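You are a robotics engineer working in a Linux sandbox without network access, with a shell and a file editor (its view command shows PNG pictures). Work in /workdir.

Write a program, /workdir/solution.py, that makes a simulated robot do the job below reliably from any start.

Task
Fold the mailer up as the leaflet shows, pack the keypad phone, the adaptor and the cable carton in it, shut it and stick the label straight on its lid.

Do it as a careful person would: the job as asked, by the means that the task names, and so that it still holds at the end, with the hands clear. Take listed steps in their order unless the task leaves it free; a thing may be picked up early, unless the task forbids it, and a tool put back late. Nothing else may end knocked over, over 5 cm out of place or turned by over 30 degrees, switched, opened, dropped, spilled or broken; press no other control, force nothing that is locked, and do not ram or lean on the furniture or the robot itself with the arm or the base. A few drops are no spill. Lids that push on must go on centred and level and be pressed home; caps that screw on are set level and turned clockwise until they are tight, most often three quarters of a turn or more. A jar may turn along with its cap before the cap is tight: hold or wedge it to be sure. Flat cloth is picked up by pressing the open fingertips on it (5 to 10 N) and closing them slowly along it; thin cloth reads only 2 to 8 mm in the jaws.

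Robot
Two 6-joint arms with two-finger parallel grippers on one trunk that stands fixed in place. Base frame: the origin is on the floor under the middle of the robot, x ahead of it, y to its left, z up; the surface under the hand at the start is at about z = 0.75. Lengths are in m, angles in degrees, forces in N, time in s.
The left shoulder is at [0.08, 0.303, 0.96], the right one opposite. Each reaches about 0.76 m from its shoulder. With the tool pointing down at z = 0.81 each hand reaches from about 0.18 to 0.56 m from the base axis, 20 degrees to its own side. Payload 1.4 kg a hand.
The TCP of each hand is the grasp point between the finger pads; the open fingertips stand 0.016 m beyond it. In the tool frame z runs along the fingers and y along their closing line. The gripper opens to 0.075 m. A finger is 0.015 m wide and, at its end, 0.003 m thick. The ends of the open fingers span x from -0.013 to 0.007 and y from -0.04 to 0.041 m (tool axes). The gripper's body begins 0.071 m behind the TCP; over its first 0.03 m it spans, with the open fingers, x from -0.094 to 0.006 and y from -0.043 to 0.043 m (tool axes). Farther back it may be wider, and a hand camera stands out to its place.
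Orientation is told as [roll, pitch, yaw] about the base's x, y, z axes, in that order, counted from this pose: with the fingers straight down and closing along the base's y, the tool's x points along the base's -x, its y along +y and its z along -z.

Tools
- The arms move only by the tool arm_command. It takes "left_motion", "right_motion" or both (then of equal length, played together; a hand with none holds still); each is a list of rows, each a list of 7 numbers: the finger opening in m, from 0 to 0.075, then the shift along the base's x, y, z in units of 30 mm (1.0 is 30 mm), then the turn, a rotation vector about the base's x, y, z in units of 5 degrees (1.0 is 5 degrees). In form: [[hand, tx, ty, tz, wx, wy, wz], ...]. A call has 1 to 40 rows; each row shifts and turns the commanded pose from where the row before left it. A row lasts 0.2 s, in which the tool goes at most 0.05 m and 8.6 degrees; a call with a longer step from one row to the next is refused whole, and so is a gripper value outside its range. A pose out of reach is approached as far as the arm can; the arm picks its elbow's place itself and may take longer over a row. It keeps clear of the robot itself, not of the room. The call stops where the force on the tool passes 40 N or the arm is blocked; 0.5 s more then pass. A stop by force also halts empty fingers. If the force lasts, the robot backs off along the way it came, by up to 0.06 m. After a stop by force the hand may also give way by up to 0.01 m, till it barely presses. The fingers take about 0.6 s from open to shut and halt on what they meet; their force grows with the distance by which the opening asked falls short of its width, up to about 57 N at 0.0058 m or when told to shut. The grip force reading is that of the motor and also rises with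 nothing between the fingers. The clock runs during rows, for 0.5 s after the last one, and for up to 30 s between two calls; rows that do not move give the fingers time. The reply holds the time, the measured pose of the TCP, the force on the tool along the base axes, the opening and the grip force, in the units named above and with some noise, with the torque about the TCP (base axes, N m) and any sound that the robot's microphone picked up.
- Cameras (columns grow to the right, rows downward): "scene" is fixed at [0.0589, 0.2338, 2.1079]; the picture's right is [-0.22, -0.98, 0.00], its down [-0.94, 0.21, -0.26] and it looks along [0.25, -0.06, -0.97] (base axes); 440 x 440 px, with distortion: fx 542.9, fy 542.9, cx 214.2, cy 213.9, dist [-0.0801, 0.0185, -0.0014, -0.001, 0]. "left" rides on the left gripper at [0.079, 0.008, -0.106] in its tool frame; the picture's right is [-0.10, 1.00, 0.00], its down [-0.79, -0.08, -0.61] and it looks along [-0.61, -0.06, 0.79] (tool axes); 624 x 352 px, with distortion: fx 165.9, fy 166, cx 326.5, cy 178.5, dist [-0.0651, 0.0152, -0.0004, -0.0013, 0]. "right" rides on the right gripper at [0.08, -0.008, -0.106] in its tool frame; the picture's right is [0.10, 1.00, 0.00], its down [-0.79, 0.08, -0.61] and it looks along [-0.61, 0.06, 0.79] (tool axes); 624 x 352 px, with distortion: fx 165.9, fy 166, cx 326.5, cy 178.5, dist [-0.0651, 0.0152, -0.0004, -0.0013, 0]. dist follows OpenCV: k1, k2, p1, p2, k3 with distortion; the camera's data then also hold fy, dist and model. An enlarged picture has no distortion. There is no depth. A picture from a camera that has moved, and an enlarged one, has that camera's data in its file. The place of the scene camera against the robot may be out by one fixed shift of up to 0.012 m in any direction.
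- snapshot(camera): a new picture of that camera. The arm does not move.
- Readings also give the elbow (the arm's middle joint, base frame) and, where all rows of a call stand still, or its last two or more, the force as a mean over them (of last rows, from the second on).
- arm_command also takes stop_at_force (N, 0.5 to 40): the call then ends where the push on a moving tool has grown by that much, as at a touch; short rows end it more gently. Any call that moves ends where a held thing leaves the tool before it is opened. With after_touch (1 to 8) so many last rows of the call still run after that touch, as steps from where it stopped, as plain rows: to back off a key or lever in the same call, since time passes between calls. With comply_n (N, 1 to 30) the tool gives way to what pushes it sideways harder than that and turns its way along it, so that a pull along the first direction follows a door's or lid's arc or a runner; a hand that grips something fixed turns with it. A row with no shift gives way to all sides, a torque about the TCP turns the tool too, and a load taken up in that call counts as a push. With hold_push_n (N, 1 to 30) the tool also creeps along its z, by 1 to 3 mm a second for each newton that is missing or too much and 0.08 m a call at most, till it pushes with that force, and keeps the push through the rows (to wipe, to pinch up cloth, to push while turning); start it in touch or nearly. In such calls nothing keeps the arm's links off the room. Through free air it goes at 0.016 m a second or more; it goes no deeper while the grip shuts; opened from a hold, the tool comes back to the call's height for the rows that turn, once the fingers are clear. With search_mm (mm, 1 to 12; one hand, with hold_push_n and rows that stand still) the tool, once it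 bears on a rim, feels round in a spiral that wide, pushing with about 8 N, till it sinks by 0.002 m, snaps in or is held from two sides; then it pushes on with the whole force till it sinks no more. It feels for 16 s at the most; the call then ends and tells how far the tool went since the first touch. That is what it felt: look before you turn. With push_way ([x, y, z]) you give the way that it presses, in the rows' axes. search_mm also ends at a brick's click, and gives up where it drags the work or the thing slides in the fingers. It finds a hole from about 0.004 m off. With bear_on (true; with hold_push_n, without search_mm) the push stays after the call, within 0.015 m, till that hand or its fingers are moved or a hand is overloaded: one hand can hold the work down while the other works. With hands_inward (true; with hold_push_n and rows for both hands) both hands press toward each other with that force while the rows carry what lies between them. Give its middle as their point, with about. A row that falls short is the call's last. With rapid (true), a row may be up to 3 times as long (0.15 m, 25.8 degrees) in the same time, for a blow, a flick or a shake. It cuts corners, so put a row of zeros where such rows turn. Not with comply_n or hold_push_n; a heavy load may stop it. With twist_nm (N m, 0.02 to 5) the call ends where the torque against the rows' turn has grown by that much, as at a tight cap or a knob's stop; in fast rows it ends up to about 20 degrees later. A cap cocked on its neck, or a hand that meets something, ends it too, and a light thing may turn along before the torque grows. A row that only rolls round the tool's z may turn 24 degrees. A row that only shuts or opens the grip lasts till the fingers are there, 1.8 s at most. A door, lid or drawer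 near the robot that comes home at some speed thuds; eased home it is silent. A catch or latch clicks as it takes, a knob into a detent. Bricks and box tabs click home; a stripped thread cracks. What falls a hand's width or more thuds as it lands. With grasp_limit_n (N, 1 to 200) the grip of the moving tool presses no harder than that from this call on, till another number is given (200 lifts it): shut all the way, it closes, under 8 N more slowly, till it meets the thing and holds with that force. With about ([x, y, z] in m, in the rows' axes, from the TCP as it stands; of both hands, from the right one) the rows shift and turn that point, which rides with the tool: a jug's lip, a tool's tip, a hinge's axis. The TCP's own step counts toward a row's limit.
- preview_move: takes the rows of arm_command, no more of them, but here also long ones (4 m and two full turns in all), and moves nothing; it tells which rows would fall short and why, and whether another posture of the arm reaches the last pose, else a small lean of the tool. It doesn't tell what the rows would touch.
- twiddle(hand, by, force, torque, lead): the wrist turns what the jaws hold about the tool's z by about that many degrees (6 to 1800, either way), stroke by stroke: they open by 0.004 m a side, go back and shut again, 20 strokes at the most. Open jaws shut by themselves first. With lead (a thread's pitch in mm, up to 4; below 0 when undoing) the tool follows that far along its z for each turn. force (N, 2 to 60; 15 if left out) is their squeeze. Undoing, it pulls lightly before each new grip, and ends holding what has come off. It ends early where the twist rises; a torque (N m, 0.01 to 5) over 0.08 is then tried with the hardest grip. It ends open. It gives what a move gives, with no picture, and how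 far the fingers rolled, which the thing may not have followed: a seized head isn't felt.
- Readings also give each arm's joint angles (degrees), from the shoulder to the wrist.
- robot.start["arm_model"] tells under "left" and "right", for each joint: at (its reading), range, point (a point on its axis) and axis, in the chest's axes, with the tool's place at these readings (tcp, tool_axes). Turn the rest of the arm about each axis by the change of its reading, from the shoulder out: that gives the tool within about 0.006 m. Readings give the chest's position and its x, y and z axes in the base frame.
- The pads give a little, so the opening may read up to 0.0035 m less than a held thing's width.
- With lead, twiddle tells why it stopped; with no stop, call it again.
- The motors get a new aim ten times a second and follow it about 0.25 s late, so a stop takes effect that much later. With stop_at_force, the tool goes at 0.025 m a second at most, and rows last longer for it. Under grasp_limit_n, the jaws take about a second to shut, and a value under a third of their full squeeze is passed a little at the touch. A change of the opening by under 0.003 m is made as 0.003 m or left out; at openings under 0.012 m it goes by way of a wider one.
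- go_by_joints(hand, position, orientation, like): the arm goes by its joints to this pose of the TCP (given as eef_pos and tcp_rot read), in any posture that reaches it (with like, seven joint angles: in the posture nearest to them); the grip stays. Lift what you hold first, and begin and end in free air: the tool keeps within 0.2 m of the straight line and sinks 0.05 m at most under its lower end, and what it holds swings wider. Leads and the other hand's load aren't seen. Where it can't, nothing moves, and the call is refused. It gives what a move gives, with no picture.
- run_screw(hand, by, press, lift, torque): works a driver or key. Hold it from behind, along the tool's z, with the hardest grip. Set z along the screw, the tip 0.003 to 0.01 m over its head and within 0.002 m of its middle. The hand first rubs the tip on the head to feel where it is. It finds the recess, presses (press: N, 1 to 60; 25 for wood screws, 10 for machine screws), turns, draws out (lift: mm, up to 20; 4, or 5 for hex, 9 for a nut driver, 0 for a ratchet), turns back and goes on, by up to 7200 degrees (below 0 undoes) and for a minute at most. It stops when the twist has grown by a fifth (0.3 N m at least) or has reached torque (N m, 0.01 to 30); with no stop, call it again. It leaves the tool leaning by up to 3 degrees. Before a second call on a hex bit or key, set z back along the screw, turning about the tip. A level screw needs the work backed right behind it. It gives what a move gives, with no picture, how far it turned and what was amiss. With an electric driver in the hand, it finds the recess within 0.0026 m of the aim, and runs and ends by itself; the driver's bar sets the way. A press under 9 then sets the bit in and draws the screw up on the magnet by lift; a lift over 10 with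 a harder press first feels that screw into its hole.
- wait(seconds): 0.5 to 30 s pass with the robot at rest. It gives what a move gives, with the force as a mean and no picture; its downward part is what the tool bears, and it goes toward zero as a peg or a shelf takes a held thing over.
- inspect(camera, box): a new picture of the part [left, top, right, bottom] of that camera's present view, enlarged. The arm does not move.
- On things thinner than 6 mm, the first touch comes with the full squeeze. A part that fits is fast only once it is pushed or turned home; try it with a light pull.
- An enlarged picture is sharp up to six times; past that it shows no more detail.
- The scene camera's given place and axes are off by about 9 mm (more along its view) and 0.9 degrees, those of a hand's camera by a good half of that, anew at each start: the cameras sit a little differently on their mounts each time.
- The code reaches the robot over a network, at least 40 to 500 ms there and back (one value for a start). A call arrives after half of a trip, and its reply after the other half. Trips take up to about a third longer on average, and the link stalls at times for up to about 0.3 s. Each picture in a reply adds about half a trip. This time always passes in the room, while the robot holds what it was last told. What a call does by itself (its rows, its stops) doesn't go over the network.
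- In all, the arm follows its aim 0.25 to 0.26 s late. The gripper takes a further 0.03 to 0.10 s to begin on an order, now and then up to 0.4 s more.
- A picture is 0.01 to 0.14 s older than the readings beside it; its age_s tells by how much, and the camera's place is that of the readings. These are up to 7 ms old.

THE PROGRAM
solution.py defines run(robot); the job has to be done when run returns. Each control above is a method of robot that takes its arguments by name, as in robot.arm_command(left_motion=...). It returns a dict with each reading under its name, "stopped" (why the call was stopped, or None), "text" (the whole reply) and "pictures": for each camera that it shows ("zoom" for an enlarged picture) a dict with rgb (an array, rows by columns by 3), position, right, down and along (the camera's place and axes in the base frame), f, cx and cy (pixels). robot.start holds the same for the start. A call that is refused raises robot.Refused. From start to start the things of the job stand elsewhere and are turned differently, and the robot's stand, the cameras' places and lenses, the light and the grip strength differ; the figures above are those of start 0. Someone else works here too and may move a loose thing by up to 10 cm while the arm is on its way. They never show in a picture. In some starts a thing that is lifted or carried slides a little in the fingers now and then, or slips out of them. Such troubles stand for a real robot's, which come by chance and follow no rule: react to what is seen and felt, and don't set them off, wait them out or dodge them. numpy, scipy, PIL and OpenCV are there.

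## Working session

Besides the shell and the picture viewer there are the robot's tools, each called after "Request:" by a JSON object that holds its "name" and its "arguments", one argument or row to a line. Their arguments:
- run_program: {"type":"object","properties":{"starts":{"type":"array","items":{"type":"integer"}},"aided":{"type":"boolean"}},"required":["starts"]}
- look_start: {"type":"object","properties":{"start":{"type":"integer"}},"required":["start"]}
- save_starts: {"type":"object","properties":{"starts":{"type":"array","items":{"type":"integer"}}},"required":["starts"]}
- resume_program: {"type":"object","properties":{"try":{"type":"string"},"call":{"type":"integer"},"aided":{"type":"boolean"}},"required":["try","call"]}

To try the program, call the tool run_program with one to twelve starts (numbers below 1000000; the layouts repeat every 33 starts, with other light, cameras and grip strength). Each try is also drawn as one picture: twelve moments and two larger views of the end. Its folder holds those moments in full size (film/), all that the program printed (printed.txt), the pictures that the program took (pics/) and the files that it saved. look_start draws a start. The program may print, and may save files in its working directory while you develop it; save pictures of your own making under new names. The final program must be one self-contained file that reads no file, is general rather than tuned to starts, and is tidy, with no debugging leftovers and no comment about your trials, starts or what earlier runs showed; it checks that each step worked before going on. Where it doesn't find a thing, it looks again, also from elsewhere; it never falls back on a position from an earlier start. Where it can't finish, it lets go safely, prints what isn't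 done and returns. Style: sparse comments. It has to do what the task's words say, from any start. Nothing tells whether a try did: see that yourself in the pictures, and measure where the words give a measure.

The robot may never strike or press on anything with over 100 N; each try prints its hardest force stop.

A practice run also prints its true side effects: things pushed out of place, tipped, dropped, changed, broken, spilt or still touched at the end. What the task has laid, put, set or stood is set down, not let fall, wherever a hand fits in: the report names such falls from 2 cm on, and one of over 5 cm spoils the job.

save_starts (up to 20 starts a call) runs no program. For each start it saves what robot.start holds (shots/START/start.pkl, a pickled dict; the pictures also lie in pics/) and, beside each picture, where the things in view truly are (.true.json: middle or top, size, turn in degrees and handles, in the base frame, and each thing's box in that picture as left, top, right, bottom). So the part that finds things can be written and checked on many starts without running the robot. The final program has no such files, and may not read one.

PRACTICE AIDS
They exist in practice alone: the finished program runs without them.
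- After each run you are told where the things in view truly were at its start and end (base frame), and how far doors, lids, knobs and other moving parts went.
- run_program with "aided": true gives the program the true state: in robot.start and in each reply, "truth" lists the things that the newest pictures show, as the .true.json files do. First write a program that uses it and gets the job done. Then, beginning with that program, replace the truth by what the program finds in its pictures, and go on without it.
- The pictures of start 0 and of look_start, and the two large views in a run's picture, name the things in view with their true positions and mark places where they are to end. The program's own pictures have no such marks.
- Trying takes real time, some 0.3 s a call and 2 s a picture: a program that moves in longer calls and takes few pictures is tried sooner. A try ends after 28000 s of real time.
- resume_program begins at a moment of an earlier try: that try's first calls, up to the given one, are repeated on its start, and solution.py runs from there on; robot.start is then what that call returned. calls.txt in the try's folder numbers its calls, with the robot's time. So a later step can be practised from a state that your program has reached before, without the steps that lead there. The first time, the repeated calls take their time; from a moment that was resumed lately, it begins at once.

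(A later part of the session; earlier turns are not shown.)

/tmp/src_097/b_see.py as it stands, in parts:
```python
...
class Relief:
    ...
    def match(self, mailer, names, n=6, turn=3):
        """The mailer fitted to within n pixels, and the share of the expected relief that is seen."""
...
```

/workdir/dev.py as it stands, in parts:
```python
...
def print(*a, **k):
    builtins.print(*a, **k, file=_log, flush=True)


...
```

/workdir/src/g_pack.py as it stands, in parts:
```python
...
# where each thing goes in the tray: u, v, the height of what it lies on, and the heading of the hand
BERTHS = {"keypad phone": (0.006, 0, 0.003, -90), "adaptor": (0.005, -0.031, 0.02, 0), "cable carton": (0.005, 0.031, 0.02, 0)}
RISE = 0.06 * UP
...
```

```bash
cd /workdir && sed -n 133,147p runs/097_start125/log.txt | cut -c1-170; echo; sed -n 131,146p runs/097_start104/log.txt | cut -c1-170; echo; sed -n 154,168p runs/097_start132/log.txt | cut -c1-170; echo; sed -n 22,50p runs/097_start132/log.txt | cut -c1-150; echo; sed -n 553,612p runs/097_start118/log.txt | cut -c1-130
```

```text
160 scoop_fro+3 R[-89 -78 73] F[-1 -9 4] w69 m[0 1 2] -1 fw=12
161 hold+2 L[91 71 78] F[-4 0 0] w0 m[0 1 2] -1 fw=12
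162 hold+3 L[87 73 5] F[-1 0 14] w0 m[0 1 2] -1 fw=12
163 hold+5 L[85 74 2] F[0 0 24] w0 m[0 1 2] -1 fw=12
  [164] >> right hand out of reach, approached as far as the arm can: row 1 (row 1: the arm would meet the robot's body; short by 0.012 m and 1.0 degrees)
164 follow+5 R[-95 -58 66] F[0 -1 -1] w69 m[0 1 2] -1 fw=12
  [165] >> right hand out of reach, approached as far as the arm can: row 2 (row 2: the arm would meet the robot's body; short by 0.003 m and 0.0 degrees)
165 scoop_fro+8 R[-95 -58 63] F[0 0 1] w69 m[0 1 2] -1 fw=12
166 scoop_fro+8 R[-87 -59 25] F[0 -1 1] w69 m[0 1 2] -1 fw=12
167 scoop_fro+8 R[-81 -59 22] F[-1 -3 0] w69 m[0 1 2] -1 fw=12
168 follow+5 R[-80 -55 41] F[-1 2 -2] w60 m[1 0 6] 0 t5 bw=5 fw=17
169 follow+5 R[-79 -56 28] F[-3 -1 0] w28 m[2 -1 7] 0 t6 bw=6 fw=21
170 follow+5 R[-78 -57 28] F[-4 0 0] w28 m[2 -1 8] 0 t7 bw=7 fw=21
171 follow+5 R[-77 -57 29] F[-4 -2 0] w28 m[2 -1 8] 0 t7 bw=7 fw=21
172 follow+5 R[-76 -55 30] F[-3 0 -1] w28 m[2 -1 9] 0 t8 bw=8 fw=21

155 seen m[10 1 2] 0 fw=10
156 scoop_fro+3 R[-91 -80 73] F[-2 -9 4] w72 m[10 1 2] 0 fw=10
157 hold+2 L[90 70 77] F[1 -1 0] w0 m[10 1 2] 0 fw=10
158 hold+3 L[84 71 4] F[0 0 14] w0 m[10 1 2] 0 fw=10
159 hold+5 L[82 73 0] F[0 1 24] w0 m[10 1 2] 0 fw=10
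  [160] >> right hand out of reach, approached as far as the arm can: row 2 (row 2: the arm would meet the robot's body; short by 0.009 m and 0.0 degrees)
160 follow+5 R[-98 -60 59] F[0 -1 1] w72 m[10 1 2] 0 fw=10
  [161] >> right hand out of reach, approached as far as the arm can: row 3 (row 3: the arm would meet the robot's body; short by 0.005 m and 0.0 degrees)
161 scoop_fro+8 R[-96 -58 51] F[-1 0 1] w72 m[10 1 2] 0 fw=10
162 scoop_fro+8 R[-88 -58 26] F[-2 -1 1] w72 m[10 1 2] 0 fw=10
163 scoop_fro+8 R[-81 -56 25] F[-4 -3 4] w72 m[10 1 2] 0 fw=10
164 follow+5 R[-80 -54 41] F[0 1 0] w60 m[11 0 6] 1 t5 bw=5 fw=14
165 follow+5 R[-79 -56 29] F[-3 -2 0] w29 m[12 0 9] 1 t7 bw=7 fw=18
166 follow+5 R[-78 -55 28] F[-3 -1 1] w29 m[12 0 9] 1 t7 bw=7 fw=18
167 follow+5 R[-76 -55 30] F[-4 1 -1] w29 m[12 0 9] 1 t8 bw=8 fw=18
168 scoop_fro+13 R[-68 -53 36] F[-3 -1 0] w2 g57 m[11 0 7] 1 t6 bw=6 fw=45

174 seen m[1 -3 2] 0 fw=13
175 scoop_fro+3 R[-94 -80 72] F[-3 -9 4] w69 m[1 -3 2] 0 fw=13
176 hold+2 L[91 71 78] F[-3 0 0] w0 m[1 -3 2] 0 fw=13
177 hold+3 L[88 73 5] F[-2 1 15] w0 m[1 -3 2] 0 fw=13
178 hold+5 L[85 75 2] F[-1 1 25] w0 m[1 -3 2] 0 fw=13
  [179] >> right hand out of reach, approached as far as the arm can: row 2 (row 2: the arm would meet the robot's body; short by 0.006 m and 0.0 degrees)
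179 follow+5 R[-98 -60 57] F[1 1 0] w69 m[1 -3 2] 0 fw=13
180 scoop_fro+8 R[-96 -60 26] F[-1 -1 3] w69 m[1 -3 2] 0 fw=13
181 scoop_fro+8 R[-89 -58 25] F[-2 0 0] w69 m[1 -3 2] 0 fw=13
182 scoop_fro+8 R[-87 -58 24] F[-9 -4 8] w69 m[1 -3 2] 0 fw=13
183 scoop_fro+11 R[-80 -57 28] F[-1 0 0] w69 m[1 -3 2] 0 fw=13
184 follow+5 R[-80 -55 40] F[-1 1 -1] w60 m[2 -4 4] 1 t3 bw=3 fw=16
185 follow+5 R[-80 -58 26] F[-4 -2 1] w28 m[3 -5 5] 2 t4 bw=4 fw=21
186 follow+5 R[-80 -58 27] F[-4 -2 1] w28 m[4 -5 5] 2 t4 bw=4 fw=21
187 follow+5 R[-79 -58 27] F[-6 -3 1] w28 m[4 -5 5] 2 t4 bw=4 fw=21

   .previews True
29 travel+23 L[-13 322 106] F[-2 0 0] w62 m[-1 -2 1] 0 
   .travel True
30 pick+5 L[-12 323 71] F[0 0 1] w62 m[-1 -2 1] 0 
   .in_place True
32 follow+5 L[-13 322 36] F[1 0 0] w62 m[-1 -2 1] 0 
33 pick+11 L[-13 322 18] F[-1 1 0] w62 m[-1 -2 1] 0 
34 pick+11 L[-13 322 6] F[0 -1 0] w62 m[-1 -2 1] 0 
35 pick+14 L[-13 322 6] F[-1 0 2] w38 g22 m[-1 -2 1] 0 
  [36] STOP stopped in row 4 (left hand): the held thing left the tool; the commanded pose is now the measured one [1.0, 0.1, 0.1] [-0.1, -0.2, -0.9]
37 recover+7 R[-126 -594 214] F[-2 0 0] w75 m[-1 -2 1] 0 
38 move+23 L[-10 322 72] F[1 0 0] w0 m[-1 -2 1] 0 
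38 pick+16 L[-10 322 72] F[1 0 0] w0 m[-1 -2 1] 0 
39 pick+21 L[-11 321 71] F[0 1 0] w62 m[-1 -2 1] 0 
40 pick+22 L[-10 321 70] F[2 0 0] w62 m[-1 -2 1] 0 
   .pick False adaptor (0, 0) w62
41 withdraw+1 L[-12 320 100] F[-1 0 -1] w62 m[-1 -2 1] 0 
42 travel+23 L[-220 431 214] F[0 1 0] w75 m[-1 -2 1] 0 
   .travel True
   .search adaptor white 0.89 (0.433 0.426 -18) [ 5 -6 11] -10 t0
   .previews True
45 travel+23 L[-37 311 177] F[1 1 0] w0 m[-1 -2 1] 0 
   .travel True
46 follow+5 L[-10 322 73] F[-1 1 0] w0 m[-1 -2 1] 0 
47 follow+5 L[-10 323 38] F[1 0 1] w0 m[-1 -2 1] 0 
48 draw+20 L[-49 315 17] F[-1 0 0] w0 m[-1 -2 1] 0 
49 let_go+3 L[-36 319 86] F[0 -1 -2] w0 m[-1 -2 1] 0 
50 withdraw+1 L[-35 319 117] F[0 1 -2] w0 m[-1 -2 1] 0 
51 travel+23 L[-220 431 213] F[-1 -1 -1] w75 m[-1 -2 1] 0 

   .in_place True
494 follow+5 L[239 115 40] F[-3 0 2] w62 m[4 0 1] 1 bw=89 lbe=90 liw=96 low=90 lwt=83
495 follow+5 L[238 115 34] F[-1 0 1] w62 m[4 0 1] 1 bw=89 lbe=90 liw=96 low=90 lwt=83
496 follow+5 L[239 115 33] F[-6 2 0] w62 m[4 0 1] 1 bw=89 lbe=90 liw=96 low=90 lwt=83
497 follow+5 L[241 114 34] F[-1 1 0] w62 m[4 0 1] 1 bw=89 lbe=90 liw=96 low=90 lwt=83
498 pick+11 L[244 113 22] F[0 1 1] w62 m[4 0 1] 1 bw=89 lbe=90 liw=96 low=90 lwt=83
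499 pick+11 L[242 114 8] F[0 1 1] w62 m[4 0 1] 1 bw=89 lbe=90 lfe=90 liw=96 low=90 lwt=83
500 pick+14 L[236 116 3] F[3 0 1] w39 g21 m[4 0 1] 1 bw=89 lbe=90 lfe=90 liw=96 low=90 lwt=83
  [501] STOP stopped in row 4 (left hand): the held thing left the tool; the commanded pose is now the measured one [-0.2, 0.1, 0.
502 recover+7 R[-196 -541 214] F[-1 0 -1] w74 m[4 0 1] 1 bw=89 lbe=90 liw=96 low=90 lwt=83
503 move+23 L[241 115 74] F[-4 0 0] w0 m[4 0 1] 1 bw=89 lbe=90 liw=96 low=90 lwt=83
503 pick+16 L[241 115 74] F[-4 0 0] w0 m[4 0 1] 1 bw=89 lbe=90 liw=96 low=90 lwt=83
504 pick+21 L[240 115 73] F[-3 2 0] w62 m[4 0 1] 1 bw=89 lbe=90 liw=96 low=90 lwt=83
505 pick+22 L[240 115 73] F[-1 0 0] w62 m[4 0 1] 1 bw=89 lbe=90 liw=96 low=90 lwt=83
   .pick False adaptor (180, 27) w62
506 withdraw+1 L[237 115 94] F[-1 0 -1] w62 m[4 0 1] 1 bw=89 lbe=90 liw=96 low=90 lwt=83
507 travel+23 L[-135 488 215] F[1 0 1] w75 m[4 0 1] 1 
   .travel True
   .measure 0.29 (0.404 0.074 5) err [4 0 1] 0 t0 {'back': 89.0, 'lid': -2.0} [88.9, -1.4, 89.0]
   track [404.  74.] 4.7 {} True
508 seen m[4 0 1] 0 
   .search adaptor white 0.92 (0.633 0.209 202) [ 4 -1 11] -2 t0
   .previews False
   .previews True
   .previews True
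513 travel+23 L[240 115 108] F[-7 2 0] w62 m[4 0 1] 0 bw=89 lbe=90 liw=96 low=90 lwt=83
   .travel True
514 pick+5 L[241 115 75] F[1 -1 1] w62 m[4 0 1] 0 bw=89 lbe=90 liw=96 low=90 lwt=83
   .in_place True
516 follow+5 L[242 116 40] F[2 0 1] w62 m[4 0 1] 0 bw=89 lbe=90 liw=96 low=90 lwt=83
517 follow+5 L[240 115 36] F[1 0 0] w62 m[4 0 1] 0 bw=89 lbe=90 liw=96 low=90 lwt=83
518 pick+11 L[239 115 17] F[-2 0 0] w62 m[4 0 1] 0 bw=89 lbe=90 lfe=90 liw=96 low=90 lwt=83
519 pick+11 L[239 115 6] F[-1 0 2] w62 m[4 0 1] 0 bw=89 lbe=90 lfe=90 liw=96 low=90 lwt=83
520 pick+14 L[240 116 7] F[1 0 0] w37 g20 m[4 0 1] 0 bw=89 lbe=90 lfe=90 liw=96 low=90 lwt=83
521 pick+16 L[237 116 66] F[-4 2 -2] w37 g20 m[4 0 1] 0 bw=89 lbe=90 liw=96 low=90 lwt=83
   .pick True adaptor (180, 33) w37
522 travel+23 L[0 222 95] F[2 0 0] w37 g20 m[-31 9 1] 22 lbe=90 lfe=90 liw=96 low=90 lwt=83
   .travel True
   .measure 0.19 (0.369 0.080 24) err [ 3 -2  1] 3 t0 {'back': 89.0, 'lid': 2.6} [88.9, 1.2, 89.0]
   .measure 0.37 (0.368 0.080 26) err [ 3 -1  1] 1 t0 {'back': 89.0, 'lid': 2.8} [88.9, 1.2, 89.0]
   track [368.  80.] 26.3 {} True
524 seen m[3 -1 1] 1 lbe=90 lfe=90 liw=96 low=90 lwt=83
  [525] >> left hand out of reach, approached as far as the arm can: row 11 (row 11: the arm would meet the robot's body; short by
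525 travel+23 L[35 281 111] F[2 0 1] w37 g20 m[3 -1 1] 1 lbe=90 lfe=90 liw=96 low=90 lwt=83
526 travel+23 L[294 0 68] F[-5 4 -2] w37 g20 m[11 -59 1] -20 bw=90 lbe=90 liw=96 low=90 lwt=83
   .travel True
527 follow+5 L[294 0 56] F[3 -1 0] w37 g20 m[11 -59 1] -20 bw=90 lbe=90 liw=96 low=90 lwt=83
528 follow+5 L[292 1 48] F[-2 3 -1] w37 g20 m[11 -59 1] -20 bw=90 lbe=90 liw=96 low=90 lwt=83
529 follow+5 L[294 -2 51] F[-2 3 0] w37 g20 m[11 -59 1] -20 bw=90 lbe=90 liw=96 low=90 lwt=83
530 set_down+4 L[297 -4 7] F[-2 1 1] w37 g20 m[11 -59 1] -20 bw=90 lbe=90 lfe=90 liw=96 low=90 lwt=83
531 set_down+7 L[292 2 4] F[1 1 0] w48 m[11 -59 1] -20 bw=90 lbe=90 lfe=90 liw=96 low=90 lwt=83
532 set_down+8 L[295 1 63] F[2 -1 -2] w48 m[11 -59 1] -20 bw=90 lbe=90 liw=96 low=90 lwt=83
   .set_down True adaptor [245 150  11] -165 t0
533 withdraw+1 L[295 0 94] F[-3 2 -1] w48 m[11 -59 1] -20 bw=90 lbe=90 liw=96 low=90 lwt=83
534 travel+23 L[84 483 216] F[-2 -1 -1] w74 m[11 -59 1] -20 
   .travel True
   .measure 0.26 (0.399 0.032 7) err [5 0 1] -1 t0 {'back': 89.0, 'lid': 1.6} [90.3, 0.5, 89.0]
   track [399.  32.] 6.8 {} True
535 seen m[5 0 1] -1 
   .search adaptor white 0.93 (0.636 0.209 202) [ 4  0 11] -1 t0
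```

```bash
cd /workdir && grep -h "scoop_fro+3" runs/09[67]_start*/log.txt | cut -c1-70; grep -c "carry False" runs/09[567]_start*/log.txt | grep -v ":0"; grep -h "leant\|ram" runs/09[567]_start*/log.txt runs/09[567]_start*/printed.txt | grep -v Frame | head; for d in runs/09[567]_start*; do echo "$d $(grep -m1 '\.plan' $d/log.txt | awk '{print $15,$16,$17, $18,$19,$20}') $(grep '\.pack ' $d/log.txt | cut -c9- | tr '\n' ' ')"; done | sed 's/runs.//; s/keypad phone//; s/cable carton//; s/adaptor//; s/  */ /g'; sed -n 446,460p runs/097_start104/log.txt | cut -c1-120
```

```text
112 scoop_fro+3 R[-93 -72 77] F[-1 -7 4] w69 m[6 -4 2] -1 fw=14
100 scoop_fro+3 R[-92 -78 72] F[-1 -9 4] w72 m[1 -2 2] 0 fw=14
150 scoop_fro+3 R[-93 -81 72] F[-3 -11 4] w69 m[-13 -1 2] 1 fw=13
175 scoop_fro+3 R[-90 -81 73] F[-3 -11 4] w72 m[4 -6 2] -0 fw=13
92 scoop_fro+3 R[-95 -80 73] F[-1 -6 3] w72 m[0 0 1] 0 fw=14
115 scoop_fro+3 R[-94 -79 73] F[-2 -11 4] w72 m[-8 -1 2] 1 fw=14
187 scoop_fro+3 R[-90 -67 78] F[-2 -7 5] w72 m[3 1 2] 0 fw=14
128 scoop_fro+3 R[-92 -77 74] F[-2 -8 4] w72 m[4 -3 2] -0 fw=12
168 scoop_fro+3 R[-92 -76 73] F[0 -8 3] w72 m[0 2 2] 0 fw=13
123 scoop_fro+3 R[-90 -77 74] F[-4 -11 4] w72 m[5 -2 2] 1 fw=13
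237 scoop_fro+3 R[-93 -69 74] F[-3 -7 5] w72 m[2 -9 2] -2 fw=11
150 scoop_fro+3 R[-95 -76 71] F[-3 -9 5] w72 m[1 2 2] 0 fw=14
156 scoop_fro+3 R[-91 -80 73] F[-2 -9 4] w72 m[10 1 2] 0 fw=10
174 scoop_fro+3 R[-96 -75 72] F[-3 -7 4] w69 m[3 0 2] -1 fw=13
124 scoop_fro+3 R[-90 -81 75] F[-2 -9 5] w72 m[-6 -2 2] 0 fw=13
179 scoop_fro+3 R[-92 -66 77] F[-2 -7 6] w72 m[4 -1 2] -0 fw=14
113 scoop_fro+3 R[-96 -77 73] F[-3 -9 4] w72 m[5 -7 2] -1 fw=14
143 scoop_fro+3 R[-91 -76 74] F[-2 -8 3] w72 m[-4 3 2] 1 fw=12
160 scoop_fro+3 R[-89 -78 73] F[-1 -9 4] w69 m[0 1 2] -1 fw=12
175 scoop_fro+3 R[-94 -80 72] F[-3 -9 4] w69 m[1 -3 2] 0 fw=13
204 scoop_fro+3 R[-91 -68 76] F[-3 -8 4] w72 m[3 -7 2] -0 fw=9
173 scoop_fro+3 R[-91 -83 73] F[-3 -11 5] w72 m[3 -6 2] -0 fw=12
197 scoop_fro+3 R[-88 -77 75] F[1 -8 4] w72 m[1 2 2] 1 fw=13
  [393] >> the left forearm leant on something, up to 5 N
  [420] >> the left forearm leant on something, up to 5 N
  [410] >> the left forearm leant on something, up to 5 N
095_start115 (0.405 0.000 0) (0.390 0.060 5) [ 7 -2 11] -90 t0 [ 2 -35 31] 0 t0 [ 0 30 29] -1 t0 
095_start117 (0.405 0.060 5) (0.405 0.060 5) [ 6 -1 11] 88 t0 [ 6 -33 31] 3 t0 [ 0 29 29] 179 t0 
095_start122 (0.400 0.080 5) (0.400 0.080 5) [ 8 -8 11] 89 t0 [ 4 -28 31] 0 t0 [ 5 31 29] -180 t0 
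095_start123 (0.400 0.020 5) (0.370 0.060 5) 
095_start124 (0.400 0.060 5) (0.400 0.060 5) [ 7 -5 11] 88 t0 [ 2 -32 31] -180 t0 [ 3 30 29] -180 t0 
095_start126 (0.400 0.060 5) (0.400 0.060 5) [ 3 -5 11] -90 t0 [ 4 -31 31] 179 t0 [-2 29 29] 0 t0 
095_start128 (0.400 0.070 5) (0.400 0.070 5) [ 7 -2 11] 90 t0 [ 5 -31 31] 0 t0 [ 5 29 29] 0 t0 
095_start129 (0.400 0.030 0) (0.390 0.060 5) [ 7 1 11] 88 t0 [ 4 -31 31] 1 t0 [ 3 31 29] -3 t0 
095_start130 (0.405 0.030 5) (0.390 0.110 5) [ 8 -8 11] -91 t0 [ 3 -29 31] 0 t0 [ 3 33 29] -2 t0 
095_start17 (0.405 0.060 5) (0.405 0.060 5) [ 7 1 11] 91 t0 [ 4 -30 31] -2 t0 [ 4 31 29] -3 t0 
095_start2 (0.405 0.060 5) (0.405 0.060 5) [ 7 -6 11] 91 t0 [ 4 -33 31] 178 t0 [-1 29 29] 0 t0 
095_start4 (0.400 0.060 5) (0.400 0.060 5) [ 7 -2 11] 89 t0 [ 3 -32 31] -180 t0 [ 5 29 29] -2 t0 
096_start123 (0.400 0.020 5) (0.370 0.060 5) 
096_start132 
096_start138 (0.395 0.020 0) (0.390 0.060 5) [ 8 -3 11] 90 t0 [ 3 -32 31] -1 t0 [ 4 27 29] -1 t0 
096_start141 (0.400 0.060 5) (0.400 0.060 5) [ 9 -6 11] -91 t0 [ 2 -32 31] -2 t0 [ 2 30 29] 176 t0 
096_start143 (0.405 0.070 10) (0.405 0.070 10) [ 6 -7 11] -91 t0 [ 0 -32 31] 178 t0 [ 3 29 29] -180 t0 
096_start145 (0.400 0.060 5) (0.400 0.060 5) [ 6 -2 11] 89 t0 [ 0 -32 31] 179 t0 [ 1 31 29] -1 t0 
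096_start146 (0.400 0.060 5) (0.400 0.060 5) [ 6 -1 11] 89 t0 [ 1 -30 31] -1 t0 [ 1 31 29] 0 t0 
096_start151 (0.405 0.070 5) (0.405 0.070 5) [ 11 -11 11] 89 t0 [ -3 -32 31] 179 t0 [ 9 30 29] 174 t0 
096_start152 (0.405 0.060 5) (0.405 0.060 5) [ 8 -2 11] -91 t0 [ 0 -28 31] -5 t0 [ 4 31 29] -5 t0 
096_start153 (0.400 0.060 5) (0.400 0.060 5) [ 7 -1 11] -91 t0 [ 1 -32 31] -180 t0 
096_start160 (0.400 0.050 0) (0.390 0.070 5) [ 7 -3 11] 90 t0 [ 5 -32 31] -3 t0 [ 6 28 29] 178 t0 
096_start4 (0.400 0.060 5) (0.400 0.060 5) [ 7 -3 11] 90 t0 [ 3 -34 31] 179 t0 [ 1 29 29] -2 t0 
097_start100 (0.400 0.060 5) (0.400 0.060 5) [ 8 0 11] 90 t0 [ 4 -31 31] 177 t0 [ 8 30 29] -1 t0 
097_start104 (0.400 0.080 5) (0.400 0.080 5) [ 8 -4 11] -90 t0 [ 6 -34 31] 1 t0 [ 1 28 29] -2 t0 
097_start109 (0.400 0.060 5) (0.400 0.060 5) [ 7 0 11] 91 t0 [ 4 -31 31] -180 t0 [ 6 29 29] -3 t0 
097_start113 (0.395 0.060 5) (0.395 0.060 5) [ 6 1 11] 90 t0 [ 0 -31 31] -3 t0 [ 4 30 29] 0 t0 
097_start118 (0.405 0.070 5) (0.405 0.070 5) [ 7 -4 11] 90 t0 [ 4 -31 31] 179 t0 [ 6 31 29] 179 t0 
097_start123 (0.400 0.020 5) (0.370 0.060 5) [ 9 -3 11] 89 t0 [ 9 -32 31] -180 t0 [ 4 30 29] 178 t0 
097_start124 (0.400 0.060 5) (0.400 0.060 5) [ 7 -2 11] 91 t0 [ 5 -32 31] 179 t0 [ 4 29 29] -180 t0 
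097_start125 (0.400 0.060 5) (0.400 0.060 5) 
097_start132 (0.400 0.100 5) (0.370 0.120 5) [ 6 -6 11] 91 t0 [ 4 -34 31] 4 t0 [-1 28 29] -175 t0 
097_start134 (0.405 0.060 5) (0.405 0.060 5) [ 8 -1 11] 91 t0 [ 8 -28 31] 174 t0 [ 4 32 29] -3 t0 
097_start143 (0.410 0.060 10) (0.410 0.060 10) [ 6 -3 11] -92 t0 [ 5 -33 31] 175 t0 [ 0 28 29] -180 t0 
097_start153 (0.400 0.060 5) (0.400 0.060 5) [ 6 -3 11] -92 t0 [ 5 -33 31] 172 t0 [ 4 27 29] 179 t0 
   .travel True
   .measure 0.31 (0.405 0.083 5) err [11  2  1] 0 t0 {'back': 89.0, 'lid': 0.6} [89.1, 0.7, 89.1]
   track [405.  83.] 5.0 {} True
405 seen m[11 2 1] 0 lbe=90 lfe=90 liw=98 low=90 lwt=82
406 lay_in+5 L[-13 2 93] F[-2 1 -1] w47 g21 m[11 2 1] 0 bw=89 fw=89 lbe=90 lfe=90 liw=98 low=90 lwt=82 rwt=82
407 follow+5 L[-10 2 76] F[0 1 0] w47 g21 m[11 2 1] 0 bw=89 fw=89 lbe=90 lfe=90 liw=98 low=90 lwt=82 riw=97 rwt=82
408 follow+5 L[-9 1 77] F[2 0 -1] w47 g21 m[11 2 1] 0 bw=89 fw=89 lbe=90 lfe=90 liw=98 low=90 lwt=82 riw=97 rwt=82
409 follow+5 L[-6 1 79] F[-2 0 -1] w47 g21 m[11 2 1] 0 bw=89 fw=89 lbe=90 lfe=90 liw=98 low=90 lwt=82 riw=97 rwt=82
  [410] >> the left forearm leant on something, up to 5 N
410 set_down+4 L[7 -2 12] F[0 0 2] w47 g21 m[10 2 1] 0 bw=89 fw=89 lbe=90 lfe=90 liw=98 low=90 lwt=82 rbe=90 riw=97 row=
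411 set_down+7 L[9 -4 13] F[1 0 2] w57 m[8 2 1] 1 bw=89 fw=89 lbe=90 lfe=90 liw=98 low=90 lwt=82 rbe=90 riw=97 row=90
412 set_down+8 L[-10 -1 98] F[0 0 -2] w57 m[2 3 1] 0 bw=89 fw=89 lfe=90 liw=98 low=90 lwt=82 rwt=82
   .set_down True keypad phone [ 8 -4 11] -90 t0
413 lay_in+6 L[-11 220 95] F[0 -1 0] w57 m[2 3 1] 0 lbe=90 lfe=90 liw=98 low=90 lwt=82
414 withdraw+1 L[-10 219 129] F[-1 -1 -1] w57 m[2 3 1] 0 lbe=90 lfe=90 liw=98 low=90 lwt=82
```

```bash
cd /workdir && for f in $(grep -l "forearm leant" runs/09[567]_start*/log.txt); do echo $f; grep -B22 "forearm leant" $f | grep "\.pick"; done; grep -h "\.pick True keypad" runs/09[567]_start*/log.txt | awk '{print $6}' | sort | uniq -c
cat > tools/forces.py <<'E'
import re,glob,sys,collections,numpy as np
D=collections.defaultdict(list)
for f in glob.glob('/workdir/runs/%s_start*/log.txt'%sys.argv[1]):
    last=''
    for l in open(f):
        m=re.match(r'\d+ (\w+\+\d+) (.*)',l)
        if not m: continue
        tag=m[1]
        if tag.startswith(('follow','let_go','release','hold+','recover','move')): tag=last+'>'+tag
        else: last=tag
        for h,p,F in re.findall(r'([LR])\[([-\d ]+)\] F\[([-\d ]+)\]',m[2]):
            D[tag,h].append(list(map(int,F.split())))
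for (t,h),v in D.items():
    v=np.array(v); n=np.linalg.norm(v,axis=1)
    if np.percentile(n,90)>6 or n.max()>11: print('%-28s %s n=%3d med %s p90 %.0f max %.0f'%(t,h,len(v),np.median(v,0).astype(int),np.percentile(n,90),n.max()))
E
python tools/forces.py 097
```

```text
runs/095_start17/log.txt
   .pick True keypad phone (0, 33) w47
runs/096_start160/log.txt
   .pick True keypad phone (0, 33) w46
runs/097_start104/log.txt
   .pick True keypad phone (0, 33) w47
      2 10)
      3 20)
      5 27)
     48 33)
      2 39)
      2 44)
      1 5)
set_down+4                   L n= 60 med [-1  0  2] p90 6 max 20
drag+9                       L n= 30 med [-3  0  0] p90 6 max 7
drag+10                      L n= 30 med [0 0 8] p90 10 max 11
drag+10                      R n= 30 med [0 0 8] p90 13 max 19
drag+18                      L n= 49 med [2 0 5] p90 9 max 12
drag+18                      R n= 49 med [-2 -2  5] p90 9 max 13
drag+23                      L n= 38 med [1 1 5] p90 8 max 9
drag+23                      R n= 38 med [ 0 -2  5] p90 9 max 11
pry_front+10                 L n= 12 med [-1  0 23] p90 25 max 26
pry_front+12                 L n= 37 med [-4  0 25] p90 26 max 27
pry_front+16                 L n= 24 med [-4  1 16] p90 18 max 18
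scoop_fro+3                  R n= 12 med [-2 -9  4] p90 11 max 12
scoop_fro+3>hold+3           L n= 12 med [ 0  1 14] p90 17 max 17
scoop_fro+3>hold+5           L n= 12 med [-1  1 25] p90 26 max 28
scoop_fro+8                  R n= 36 med [-1 -1  1] p90 9 max 13
scoop_fro+13>follow+5        R n= 96 med [ 2  2 -8] p90 11 max 12
tilt_back+15>hold+3          R n= 12 med [-2  0 12] p90 17 max 19
tilt_back+15>hold+5          R n= 12 med [-4 -3 22] p90 26 max 27
raise_bac+3>hold+3           R n= 12 med [ 0  0 15] p90 19 max 20
raise_bac+3>hold+5           R n= 13 med [-1  0 25] p90 27 max 28
raise_bac+5>follow+5         L n= 85 med [3 0 0] p90 8 max 13
stand_fro+1                  R n= 31 med [-2 -2 16] p90 18 max 19
carry+8                      R n= 18 med [-1  0 17] p90 20 max 21
fold_ear+11                  L n= 23 med [-1  4  1] p90 6 max 7
fold_ear+11>follow+5         L n=194 med [0 2 0] p90 8 max 11
clamp_ear+16                 L n= 81 med [0 0 6] p90 8 max 13
clamp_ear+18                 L n= 24 med [0 0 9] p90 12 max 13
clamp_ear+21                 L n= 20 med [-1  0 19] p90 22 max 23
take_ears+3                  R n= 11 med [-1  1 16] p90 16 max 18
raise_sid+9                  R n= 11 med [ 0 -1 15] p90 17 max 18
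roll_side+20                 L n= 11 med [1 0 6] p90 9 max 9
roll_side+21                 L n= 11 med [ 1 -1 16] p90 18 max 19
roll_side+22                 L n= 11 med [-1  0  9] p90 10 max 17
roll_side+23                 L n= 11 med [0 0 8] p90 11 max 17
carry+8                      L n= 24 med [-1  0 16] p90 19 max 23
raise_sid+9                  L n= 11 med [-1  1 14] p90 17 max 19
roll_side+20                 R n= 11 med [1 1 8] p90 9 max 9
roll_side+21                 R n= 11 med [ 0  0 19] p90 20 max 22
roll_side+22                 R n= 11 med [ 0 -1 11] p90 12 max 12
roll_side+23                 R n= 11 med [-1  0 11] p90 12 max 12
hold_fron+8                  L n= 11 med [ 0  1 22] p90 23 max 24
fold_tuck+4>follow+5         R n= 66 med [ 1 -3  1] p90 7 max 8
fold_tuck+4>recover+7        L n= 11 med [ 0  2 20] p90 23 max 24
fold_tuck+4>move+23          R n= 11 med [ 0 -1  1] p90 6 max 7
hold_fron+8                  R n= 11 med [ 0 -1 20] p90 23 max 23
press_lid+6                  L n= 44 med [0 1 4] p90 13 max 15
press_lid+7                  L n= 11 med [-1 -2 21] p90 22 max 22
press_lab+7                  L n= 10 med [ 0  1 12] p90 13 max 14
scoop_fro+8>recover+7        L n=  2 med [-1  2 28] p90 28 max 28
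stand_bac+3>recover+7        R n=  1 med [ 1 -2 18] p90 18 max 18
clamp_ear+21>release+2       L n=  9 med [-2  1  3] p90 7 max 7
drag+16                      R n=  3 med [-1 -1  7] p90 9 max 9
drag+16                      L n=  3 med [ 1  2 11] p90 12 max 12
raise_bac+5>recover+7        R n=  4 med [-1  0 25] p90 27 max 27
roll_side+20>recover+7       R n=  1 med [ 0  1 13] p90 13 max 13
```

```bash
cd /workdir && grep -n "set_down+4" runs/097_start*/log.txt | awk -F'F\\[' '{split($2,a,"]"); n=split(a[1],b," "); if (b[3]>6) print}' | cut -c1-150; sed -n 296,345p runs/097_start153/log.txt | cut -c1-140; sed -n 512,524p runs/097_start134/log.txt | cut -c1-140; sed -n 646,660p runs/097_start109/log.txt | cut -c1-100
```

```text
runs/097_start109/log.txt:95:88 set_down+4 L[-302 267 5] F[-1 0 8] w41 g21 m[4 -3 1] 1 
runs/097_start109/log.txt:544:478 set_down+4 L[10 25 37] F[-4 1 10] w41 g20 m[3 -2 1] -0 bw=89 fw=89 lbe=90 lfe=90 liw=98 low=90 lwt=81 riw=97 rwt=82
runs/097_start118/log.txt:63:61 set_down+4 L[381 278 5] F[1 2 8] w41 g23 m[0 -1 1] 1 
runs/097_start143/log.txt:57:57 set_down+4 L[-252 -170 6] F[2 -7 19] w47 g20 m[4 3 1] -0 
runs/097_start143/log.txt:119:111 set_down+4 L[-114 293 6] F[-5 -2 13] w47 g22 m[3 -5 2] -0 
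runs/097_start153/log.txt:39:42 set_down+4 L[-112 350 3] F[-1 -1 8] w47 g23 m[0 -5 1] 1 
   ~park l[ 4 -6  7]
   .measure 0.31 (0.405 0.029 10) err [2 2 1] 0 t0 {'back': 67.8, 'lid': 0.0} [67.4, 0.8, 83.7]
   track [405.  29.] 9.7 {'back': 68} True
298 seen m[2 2 1] 0 bw=67 fw=84 lfe=98
   .see_folds left back ear 10/8 left front ear 100/98
299 fold_ear+10 L[67 198 107] F[0 0 1] w0 m[2 2 1] 0 bw=67 fw=84 lbe=8 lfe=98
300 fold_ear+11 L[88 159 18] F[0 4 2] w0 m[2 2 1] 0 fw=84 lbe=7 lfe=98
301 follow+5 L[54 141 31] F[2 0 -1] w0 m[2 2 1] 0 bw=69 fw=84 lbe=43 lfe=98
302 follow+5 L[42 119 40] F[-1 2 -2] w0 m[2 2 1] 0 bw=65 fw=84 lbe=71 lfe=98
303 follow+5 L[38 102 46] F[2 1 -3] w0 m[2 2 1] 0 bw=61 fw=84 lbe=89 lfe=98
304 follow+5 L[37 90 48] F[-1 2 -1] w0 m[2 2 1] 0 bw=60 fw=84 lbe=101 lfe=98
305 follow+5 L[43 75 51] F[-1 2 1] w0 m[2 2 1] 0 bw=60 fw=84 lbe=123 lfe=98
306 follow+5 L[53 65 43] F[-3 2 1] w0 m[2 2 1] 0 bw=58 fw=84 lbe=144 lfe=98
307 follow+5 L[68 56 33] F[-2 3 1] w0 m[2 2 1] 0 bw=54 fw=84 lbe=170 lfe=98
308 fold_ear+14 L[10 139 50] F[1 -1 -2] w0 m[2 2 1] 0 fw=84 lbe=87 lfe=98
309 fold_ear+15 L[-1 157 132] F[-1 -1 -2] w0 m[2 2 1] 0 bw=54 fw=84 lbe=87 lfe=98
   ~park l[ 5 -6  6]
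   .measure 0.44 (0.405 0.029 10) err [1 2 1] 0 t0 {'back': 54.6, 'lid': 0.0} [54.4, 0.7, 83.6]
   track [405.  29.] 9.7 {'back': 55} True
311 seen m[1 2 1] 0 bw=54 fw=84 lbe=87 lfe=98
#### fold_left_ears call 311 t=550 real 958
311 #### m[1 2 1] 0 bw=54 fw=84 lbe=87 lfe=98
== ckpt fold_left_ears call 311
312 stand_bac+3 L[145 169 120] F[-1 0 2] w0 m[1 2 1] 0 bw=54 fw=84 lbe=87 lfe=98
  [313] STOP stopped in row 4 (left hand): the force on the tool passed its limit at 40 N (the readings are from after the stop); the comman
314 recover+7 R[-61 -40 32] F[1 -2 18] w2 g54 m[1 3 1] 0 bw=55 fw=83 lbe=87 lfe=98
314 stand_bac+4 L[145 170 87] F[0 0 0] w0 m[1 3 1] 0 bw=55 fw=83 lbe=87 lfe=98
315 stand_bac+5 L[100 166 117] F[-3 -1 0] w0 m[5 0 1] -2 bw=75 fw=83 lbe=87 lfe=98 llwg=2
   .measure 0.34 (0.409 0.028 8) err [1 2 1] 0 t0 {'back': 75.4, 'lid': 0.0} [75.1, 0.7, 83.3]
   track [409.  28.] 7.7 {'back': 75} True
316 seen m[1 2 1] 0 bw=75 fw=83 lbe=87 lfe=98 llwg=2
317 stand_fro+1 R[-58 -42 32] F[0 -1 15] w2 g54 m[1 2 1] 0 bw=75 fw=87 lbe=87 lfe=98 llwg=2
318 straddle_+1 L[-20 90 98] F[-1 2 0] w36 m[1 2 1] 0 bw=75 fw=87 lbe=87 lfe=98 llwg=2
319 follow+5 L[1 90 72] F[-2 1 1] w36 m[1 2 1] 0 bw=75 fw=87 lbe=87 lfe=98 llwg=2
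320 follow+5 L[1 91 72] F[0 0 0] w36 m[1 2 1] 0 bw=75 fw=87 lbe=87 lfe=98 llwg=2
321 follow+5 L[10 92 21] F[-1 0 2] w36 m[1 2 1] 0 bw=75 fw=87 lbe=87 lfe=98 llwg=2
322 clamp_ear+8 L[9 93 19] F[-1 0 1] w2 g27 m[1 2 1] 0 bw=75 fw=87 lbe=90 lfe=90 llwg=2
323 clamp_ear+8 L[9 93 19] F[0 0 1] w2 g26 m[1 2 1] 0 bw=75 fw=87 lbe=90 lfe=90
324 clamp_ear+8 L[9 93 19] F[-1 0 2] w2 g26 m[1 2 1] 0 bw=75 fw=87 lbe=90 lfe=90
   .measure 0.30 (0.409 0.028 8) err [1 2 1] 0 t0 {'back': 75.2, 'lid': 0.0} [75.0, 0.5, 86.8]
326 clamp_ear+16 L[8 91 18] F[1 0 6] w2 g26 m[1 2 1] 0 bw=75 fw=87 lbe=90 lfe=90
   .measure 0.31 (0.409 0.028 8) err [1 1 1] 0 t0 {'back': 75.0, 'lid': 0.0} [75.0, 0.5, 86.8]
328 clamp_ear+16 L[8 89 18] F[1 1 10] w2 g27 m[1 2 1] 0 bw=75 fw=87 lbe=93 lfe=93
   .measure 0.30 (0.410 0.028 8) err [1 2 1] 0 t0 {'back': 75.6, 'lid': 0.0} [75.3, 0.5, 87.0]
330 clamp_ear+16 L[8 88 17] F[-1 0 10] w2 g27 m[1 2 1] 0 bw=76 fw=87 lbe=94 lfe=94
   .measure 0.31 (0.410 0.028 8) err [1 2 1] 0 t0 {'back': 76.2, 'lid': 0.0} [75.8, 0.5, 87.3]
332 clamp_ear+16 L[8 87 17] F[-2 0 13] w3 g28 m[1 2 1] 0 bw=76 fw=87 lbe=95 lfe=95
   .measure 0.30 (0.409 0.028 8) err [1 2 1] -0 t0 {'back': 76.8, 'lid': 0.0} [76.6, 0.5, 87.4]
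334 clamp_ear+18 L[8 87 17] F[-1 1 12] w2 g27 m[1 2 1] 0 bw=77 fw=87 lbe=95 lfe=95
335 clamp_ear+18 L[8 87 16] F[-2 1 13] w2 g54 m[1 2 1] 0 bw=77 fw=87 lbe=95 lfe=95
478 follow+5 L[2 72 77] F[-2 2 1] w68 m[6 -9 1] -1 lbe=90 lfe=93 liw=12 low=90 lwt=70 rbe=90 rfe=90
479 follow+5 L[3 77 59] F[-1 -1 2] w68 m[6 -9 1] -1 lbe=89 lfe=93 liw=15 low=87 lwt=90 rbe=90 rfe=90
480 follow+5 L[3 81 45] F[-1 -2 2] w64 m[6 -9 1] -1 lbe=89 lfe=93 liw=35 low=88 lwt=88 rbe=90 rfe=90
481 follow+5 L[2 84 43] F[-1 -2 2] w64 m[6 -9 1] -1 lbe=89 lfe=92 liw=41 low=88 lwt=89 rbe=90 rfe=90
482 roll_side+11 L[1 98 15] F[0 -1 3] w56 m[6 -9 1] -1 fw=87 lbe=89 lfe=90 liw=78 low=89 lwt=87 rbe=90 rfe=90
483 roll_side+17 L[-1 91 15] F[0 1 0] w8 g53 m[5 -6 1] 0 fw=87 lbe=90 lfe=90 liw=110 low=90 lwt=70 rbe=88 rfe=88
484 roll_side+20 L[-2 91 14] F[2 -1 9] w9 g12 m[5 -6 1] 0 fw=87 lbe=90 lfe=90 liw=110 low=90 lwt=70 rbe=88 rfe=88
  [485] STOP stopped in row 4 (left hand): the force on the tool passed its limit at 40 N (the readings are from after the stop); the comman
  [485] >> heard: click, click
486 recover+7 R[-2 -95 5] F[0 1 13] w2 g52 m[5 -7 2] 0 fw=87 lbe=89 lfe=90 liw=98 low=90 lwt=82 rbe=88 rfe=89
486 roll_side+21 L[-1 90 8] F[1 0 0] w9 g9 m[5 -7 2] 0 fw=87 lbe=89 lfe=90 liw=98 low=90 lwt=82 rbe=88 rfe=89
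487 roll_side+22 L[-5 92 5] F[-1 -1 17] w9 g53 m[5 -7 1] 0 fw=87 lbe=89 lfe=90 liw=99 low=90 lwt=82 rbe=88 rfe=88
488 roll_side+23 L[-5 92 5] F[0 0 17] w9 g53 m[5 -7 1] 0 fw=87 lbe=89 lfe=90 liw=99 low=90 lwt=82 rbe=88 rfe=88
556 follow+5 L[40 10 186] F[3 -3 2] w56 m[2 -2 1] -0 bw=90 lbe=90 liw=98 llwg=89 low=90 lwt=81 l=3 r
557 follow+5 L[28 10 167] F[2 -1 2] w56 m[2 -2 1] -0 bw=91 fw=90 lbe=90 liw=98 llwg=89 lwt=81 l=8 rl
558 follow+5 L[24 10 154] F[1 -1 3] w56 m[2 -2 1] -0 bw=91 fw=90 lbe=90 liw=98 llwg=89 lwt=81 l=11 r
559 follow+5 L[12 10 147] F[3 -1 3] w43 m[2 -2 1] -0 bw=91 fw=90 liw=98 llwg=89 low=90 lwt=81 l=13 r
560 follow+5 L[6 10 136] F[2 -3 3] w43 m[2 -2 1] -0 bw=91 fw=90 liw=98 llwg=89 low=90 lwt=81 l=18 rl
561 follow+5 L[-4 9 116] F[0 0 6] w44 g2 m[2 -2 1] -0 bw=91 fw=90 liw=98 llwg=89 low=90 lwt=81 l=30 
  [562] STOP stopped in row 2 (left hand): the held thing left the tool; the commanded pose is now t
563 recover+7 R[-216 -521 214] F[1 -1 1] w73 m[2 -2 1] -0 bw=91 fw=90 lfe=90 liw=98 llwg=89 lwt=81 l
564 move+23 L[-12 9 104] F[0 -3 3] w42 m[2 -2 1] -0 bw=91 fw=90 lfe=90 liw=98 llwg=89 lwt=81 l=44 rl
564 follow+5 L[-12 9 104] F[0 -3 3] w42 m[2 -2 1] -0 bw=91 fw=90 lfe=90 liw=98 llwg=89 lwt=81 l=44 r
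565 follow+5 L[-18 10 92] F[-2 0 4] w42 g3 m[2 -2 1] -0 bw=91 fw=90 lfe=90 liw=98 llwg=89 lwt=81 l=5
566 follow+5 L[-22 10 78] F[-2 0 5] w42 g3 m[2 -2 1] -0 bw=91 fw=90 lfe=90 liw=98 llwg=89 low=90 lwt
567 press_lid+6 L[-37 9 73] F[0 2 3] w45 m[-3 -2 1] -0 bw=91 fw=90 lfe=90 liw=98 llwg=89 low=90 lwt=
568 press_lid+6 L[-42 10 71] F[1 0 2] w56 m[-4 -2 1] -0 bw=91 fw=90 lfe=90 liw=98 llwg=89 low=90 lwt
569 press_lid+6 L[-44 11 64] F[0 3 3] w56 m[-4 -2 1] -0 bw=91 fw=89 lfe=90 liw=98 llwg=89 low=90 lwt
```

```bash
cd /workdir && cat src/f_shut.py; sed -n 200,260p dev.py
```

```text
class Shutter(Folder):
    def hold_front(self, hand):
        def at(z, w):
            return self.on_front(hand, 90, w, z, v=0.045, roll=48)

        self.rig.move(0.04, 7.5, **{hand: at(0.13, 0.026)})
        self.rig.follow(hand, [at(0.076, 0.026)], 0.02, 0)
        self.rig.move(0.012, **{hand: at(0.044, 0.026)})
        self.rig.move(0.012, rest=3, **{hand: at(0.044, 0)})
        self.rig.move(0.012, **{hand: at(0.044, 0).pushing(-17 * UP)})

    def on_tuck(self, fold, twist=0, w=0.022, v=0.068):
        """Fingers astride the tuck from the right; they bear on it when twisted by some 25 degrees."""
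        R, t = Mailer(self.frame, self.mailer.folds | {"tuck": fold}).placements()["tuck"]
        p = self.frame.into(R @ vec(0.2565, -v, Mailer.CARD / 2 + twist / 10000) + t)
        return self.pose(p, lean("right", 0, 66, fold - 90 + twist), w, (0, 0, 0.004))

    def fold_tuck(self):
        move, start = self.rig.move, max(0, self.mailer.folds["tuck"])
        move(0.04, 7.5, right=self.on_tuck(start, 15, 0.05, 0.14).shifted(0.02 * UP))
        self.rig.follow("right", [self.on_tuck(start, 15, 0.05, 0.105)], 0.02, 0)
        move(0.015, right=[self.on_tuck(start, 15, 0.04), self.on_tuck(start, 25)])
        self.rig.follow("right", [self.on_tuck(a, 32) for a in (20, 42, 64, 85, 105, 122) if a > start], most=2, within=0.012)
        self.rig.relax("right")
        move(0.015, right=[self.on_tuck(a, 15) for a in (100, 80)] + [self.on_tuck(64, 0, 0.03)])
        move(0.03, right=self.on_tuck(64, 0, 0.03, 0.15).shifted(0.02 * UP))
        self.mailer.folds["tuck"] = 64

    def on_wing(self, hand, fold, out=0.035, behind=0.004, push=0.0, give=0.0):
        turn = lean(hand, 0, np.interp(fold, (60, 170), (55, 63)), 15, np.interp(fold, (20, 70, 140, 170), (22, 10, 45, 55)))
        pose = self.on_panel(f"{hand} wing", {f"{hand} wing": fold}, (0.168, SIDE[hand] * (0.0845 + out), -behind), turn)
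        return pose.shifted(-give * self.frame.R[:, 0]).pushing(self.frame.R @ vec(-cos(fold), -SIDE[hand] * sin(fold), 0) * push)

    def fold_wing(self, hand):
        move, start = self.rig.move, max(0, self.mailer.folds[f"{hand} wing"] - 15)
        move(0.04, 7.5, **{hand: self.on_wing(hand, start, 0.085, 0.02).shifted(0.03 * UP)})
        move(0.02, **{hand: self.on_wing(hand, start, 0.038, 0.03)})
        sweep = ((15, 3, 0.014), (38, 3, 0.019), (65, 2, 0.015), (95, 1.5, 0.006), (125, 1.5, 0), (152, 1.5, 0), (175, 2, 0), (186, 3, 0))
        self.rig.follow(hand, [self.on_wing(hand, a, push=f, give=g) for a, f, g in sweep if a > start + 10], most=4, within=0.012, gate=0.012)
        self.rig.relax(hand)
        move(0.015, **{hand: [self.on_wing(hand, a) for a in (150, 125, 100, 75)] + [self.on_wing(hand, 70, behind=0.05)]})
        self.mailer.folds[f"{hand} wing"] = 92

    def on_corner(self, slope, tuck, w=0.043, reach=0.037, push=0.0):
        """The front fingertip on the tuck, the other towards the lid, which slopes up so much from its crease."""
        R, t = self.mailer.placements()["back"]
        hinge = self.frame.into(R @ vec(0.117, 0.01, Mailer.CARD / 2) + t)
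        down_lid, flap = ry(slope)[:, 0], ry(slope + 180 - tuck)
        p = hinge - 0.1045 * down_lid + flap @ vec(reach, 0, -0.0015)
        return self.finger(p, lean("left", max(12, 55 - slope), 0, 90), w, (-1, 0, 0), push * down_lid)

    def shut_lid(self):
        """Folds the tuck under and brings the lid down by its corner; says whether nothing got in the way."""
        move, rest = self.rig.move, self.mailer.folds["tuck"]
        slope = 180 - self.mailer.folds["back"] - self.mailer.folds["lid"]
        first = self.on_corner(slope, rest, 0.055)
        move(0.04, 7.5, left=first.shifted(0.045 * UP))
        self.rig.follow("left", [first.shifted(0.008 * UP)], 0.02, 0)
        astride = [self.on_corner(a, b, 0.055, push=f) for a, b, f in ((86, 72, 1), (79, 90, 2), (75, 105, 3)) if a < slope]
        if astride:
            self.rig.follow("left", astride, most=3, within=0.01)
        if self.arm["left"].force[2] > 13:
            self.let_go("left")
            return False
        way = ((68, 104, 3), (57, 112, 3), (46, 116, 3), (36, 116, 2), (27, 116, 2), (20, 114, 2))
        self.rig.follow("left", [self.on_corner(a, b, push=f) for a, b, f in way if a < slope], most=3, within=0.004)
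        return True

    def on_top(self, slope, pitch, w, push):
        """The rear fingertip on the lid."""
        R, t = self.mailer.placements()["back"]
        hinge = self.frame.into(R @ vec(0.117, 0.01, Mailer.CARD / 2) + t)
        p = hinge + ry(slope) @ vec(-0.068, 0, 0.0015)
        return self.finger(p, lean("left", pitch, 0, 90), w, (1, 0, 0), -push * ry(slope)[:, 2])

    def press_lid(self):
        way = ((19, 22, 0.047, 5), (15, 8, 0.056, 5), (8, 2, 0.056, 6), (0, 2, 0.056, 8))
        if self.arm["left"].aim.w == OPEN:
            self.rig.move(0.04, 7.5, left=self.on_top(30, 22, 0.047, 0).shifted(0.04 * UP))
        self.rig.relax("left")
        for pose in way:
            self.rig.move(0.006, left=self.on_top(*pose))
        self.rig.move(0.01, rest=2, left=self.on_top(-1, 2, 0.056, 16))
        self.let_go("left")
_park = Job.park
PARKED = []


def _parked(self, *hands):
    away = [h for h in hands if np.linalg.norm(self.arm[h].aim.p - PARK[h]) > 0.002]
    _park(self, *hands)
    if away: print('   ~park', *('%s%s' % (h[0], np.round(self.arm[h].lag * 1000).astype(int)) for h in away))


Job.park = _parked
watch(Labeller, 'find_label', lambda j, r: [P3(j.label), true_of('label', j.label)])
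watch(Labeller, 'pinch_label', lambda j, r: [r, P3(j.label), true_of('label', j.label), j.squeeze('right'), j.arm['right'].reading.w])
watch(Labeller, 'peel_label', lambda j, r, z: [r, true_of('label', j.label), j.squeeze('right')])
watch(Labeller, 'see_label', lambda j, r, z: [r and (np.round(j.frame.into(r.o) * 1000), '%.1f' % wrap(r.yaw - j.frame.yaw)), true_of('label', 'box')])
watch(Labeller, 'press_label', lambda j, r, *z: [true_of('label', 'box')])


def now(n): return SPY.parts.get('mailer ' + n, {}).get('now', np.nan)


FAILED = {
    'fold_ends': lambda: now('back wall') < 60 or now('front wall') < 25,
    'fold_left_ears': lambda: min(now('left back ear'), now('left front ear')) < 80,
    'fold_right_ears': lambda: min(now('right back ear'), now('right front ear')) < 80,
    'fold_left_side': lambda: now('left outer wall') < 85,
    'fold_right_side': lambda: now('right outer wall') < 85,
    'shut': lambda: now('lid') < 70,
}


def steps(robot, first=None, last=None):
    j = begin(robot)
    if STATE and j.room and j.mailer.folds['back']: j.track()
    t0 = time.time(); names = [s.__name__ for s in j.steps()]; res = 'all steps'
    for step in j.steps()[names.index(first) if first else 0:names.index(last) + 1 if last else None]:
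        try: step()
        except Exception:
            print('#### FAIL', step.__name__, traceback.format_exc()[-700:]); res = 'exception in ' + step.__name__; break
        print('####', step.__name__, 'call', SPY.n, 't=%.0f' % SPY.clock, 'real %.0f' % (time.time() - t0)); say('####'); ckpt(step.__name__)
        if FAILED.get(step.__name__, bool)(): print('#### ABORT', step.__name__); res = 'bad after ' + step.__name__; break
    builtins.print(res)
    if res != 'all steps':
        try: j.stand_clear()
        except Exception: print('#### extra', traceback.format_exc()[-500:])
    return j
```

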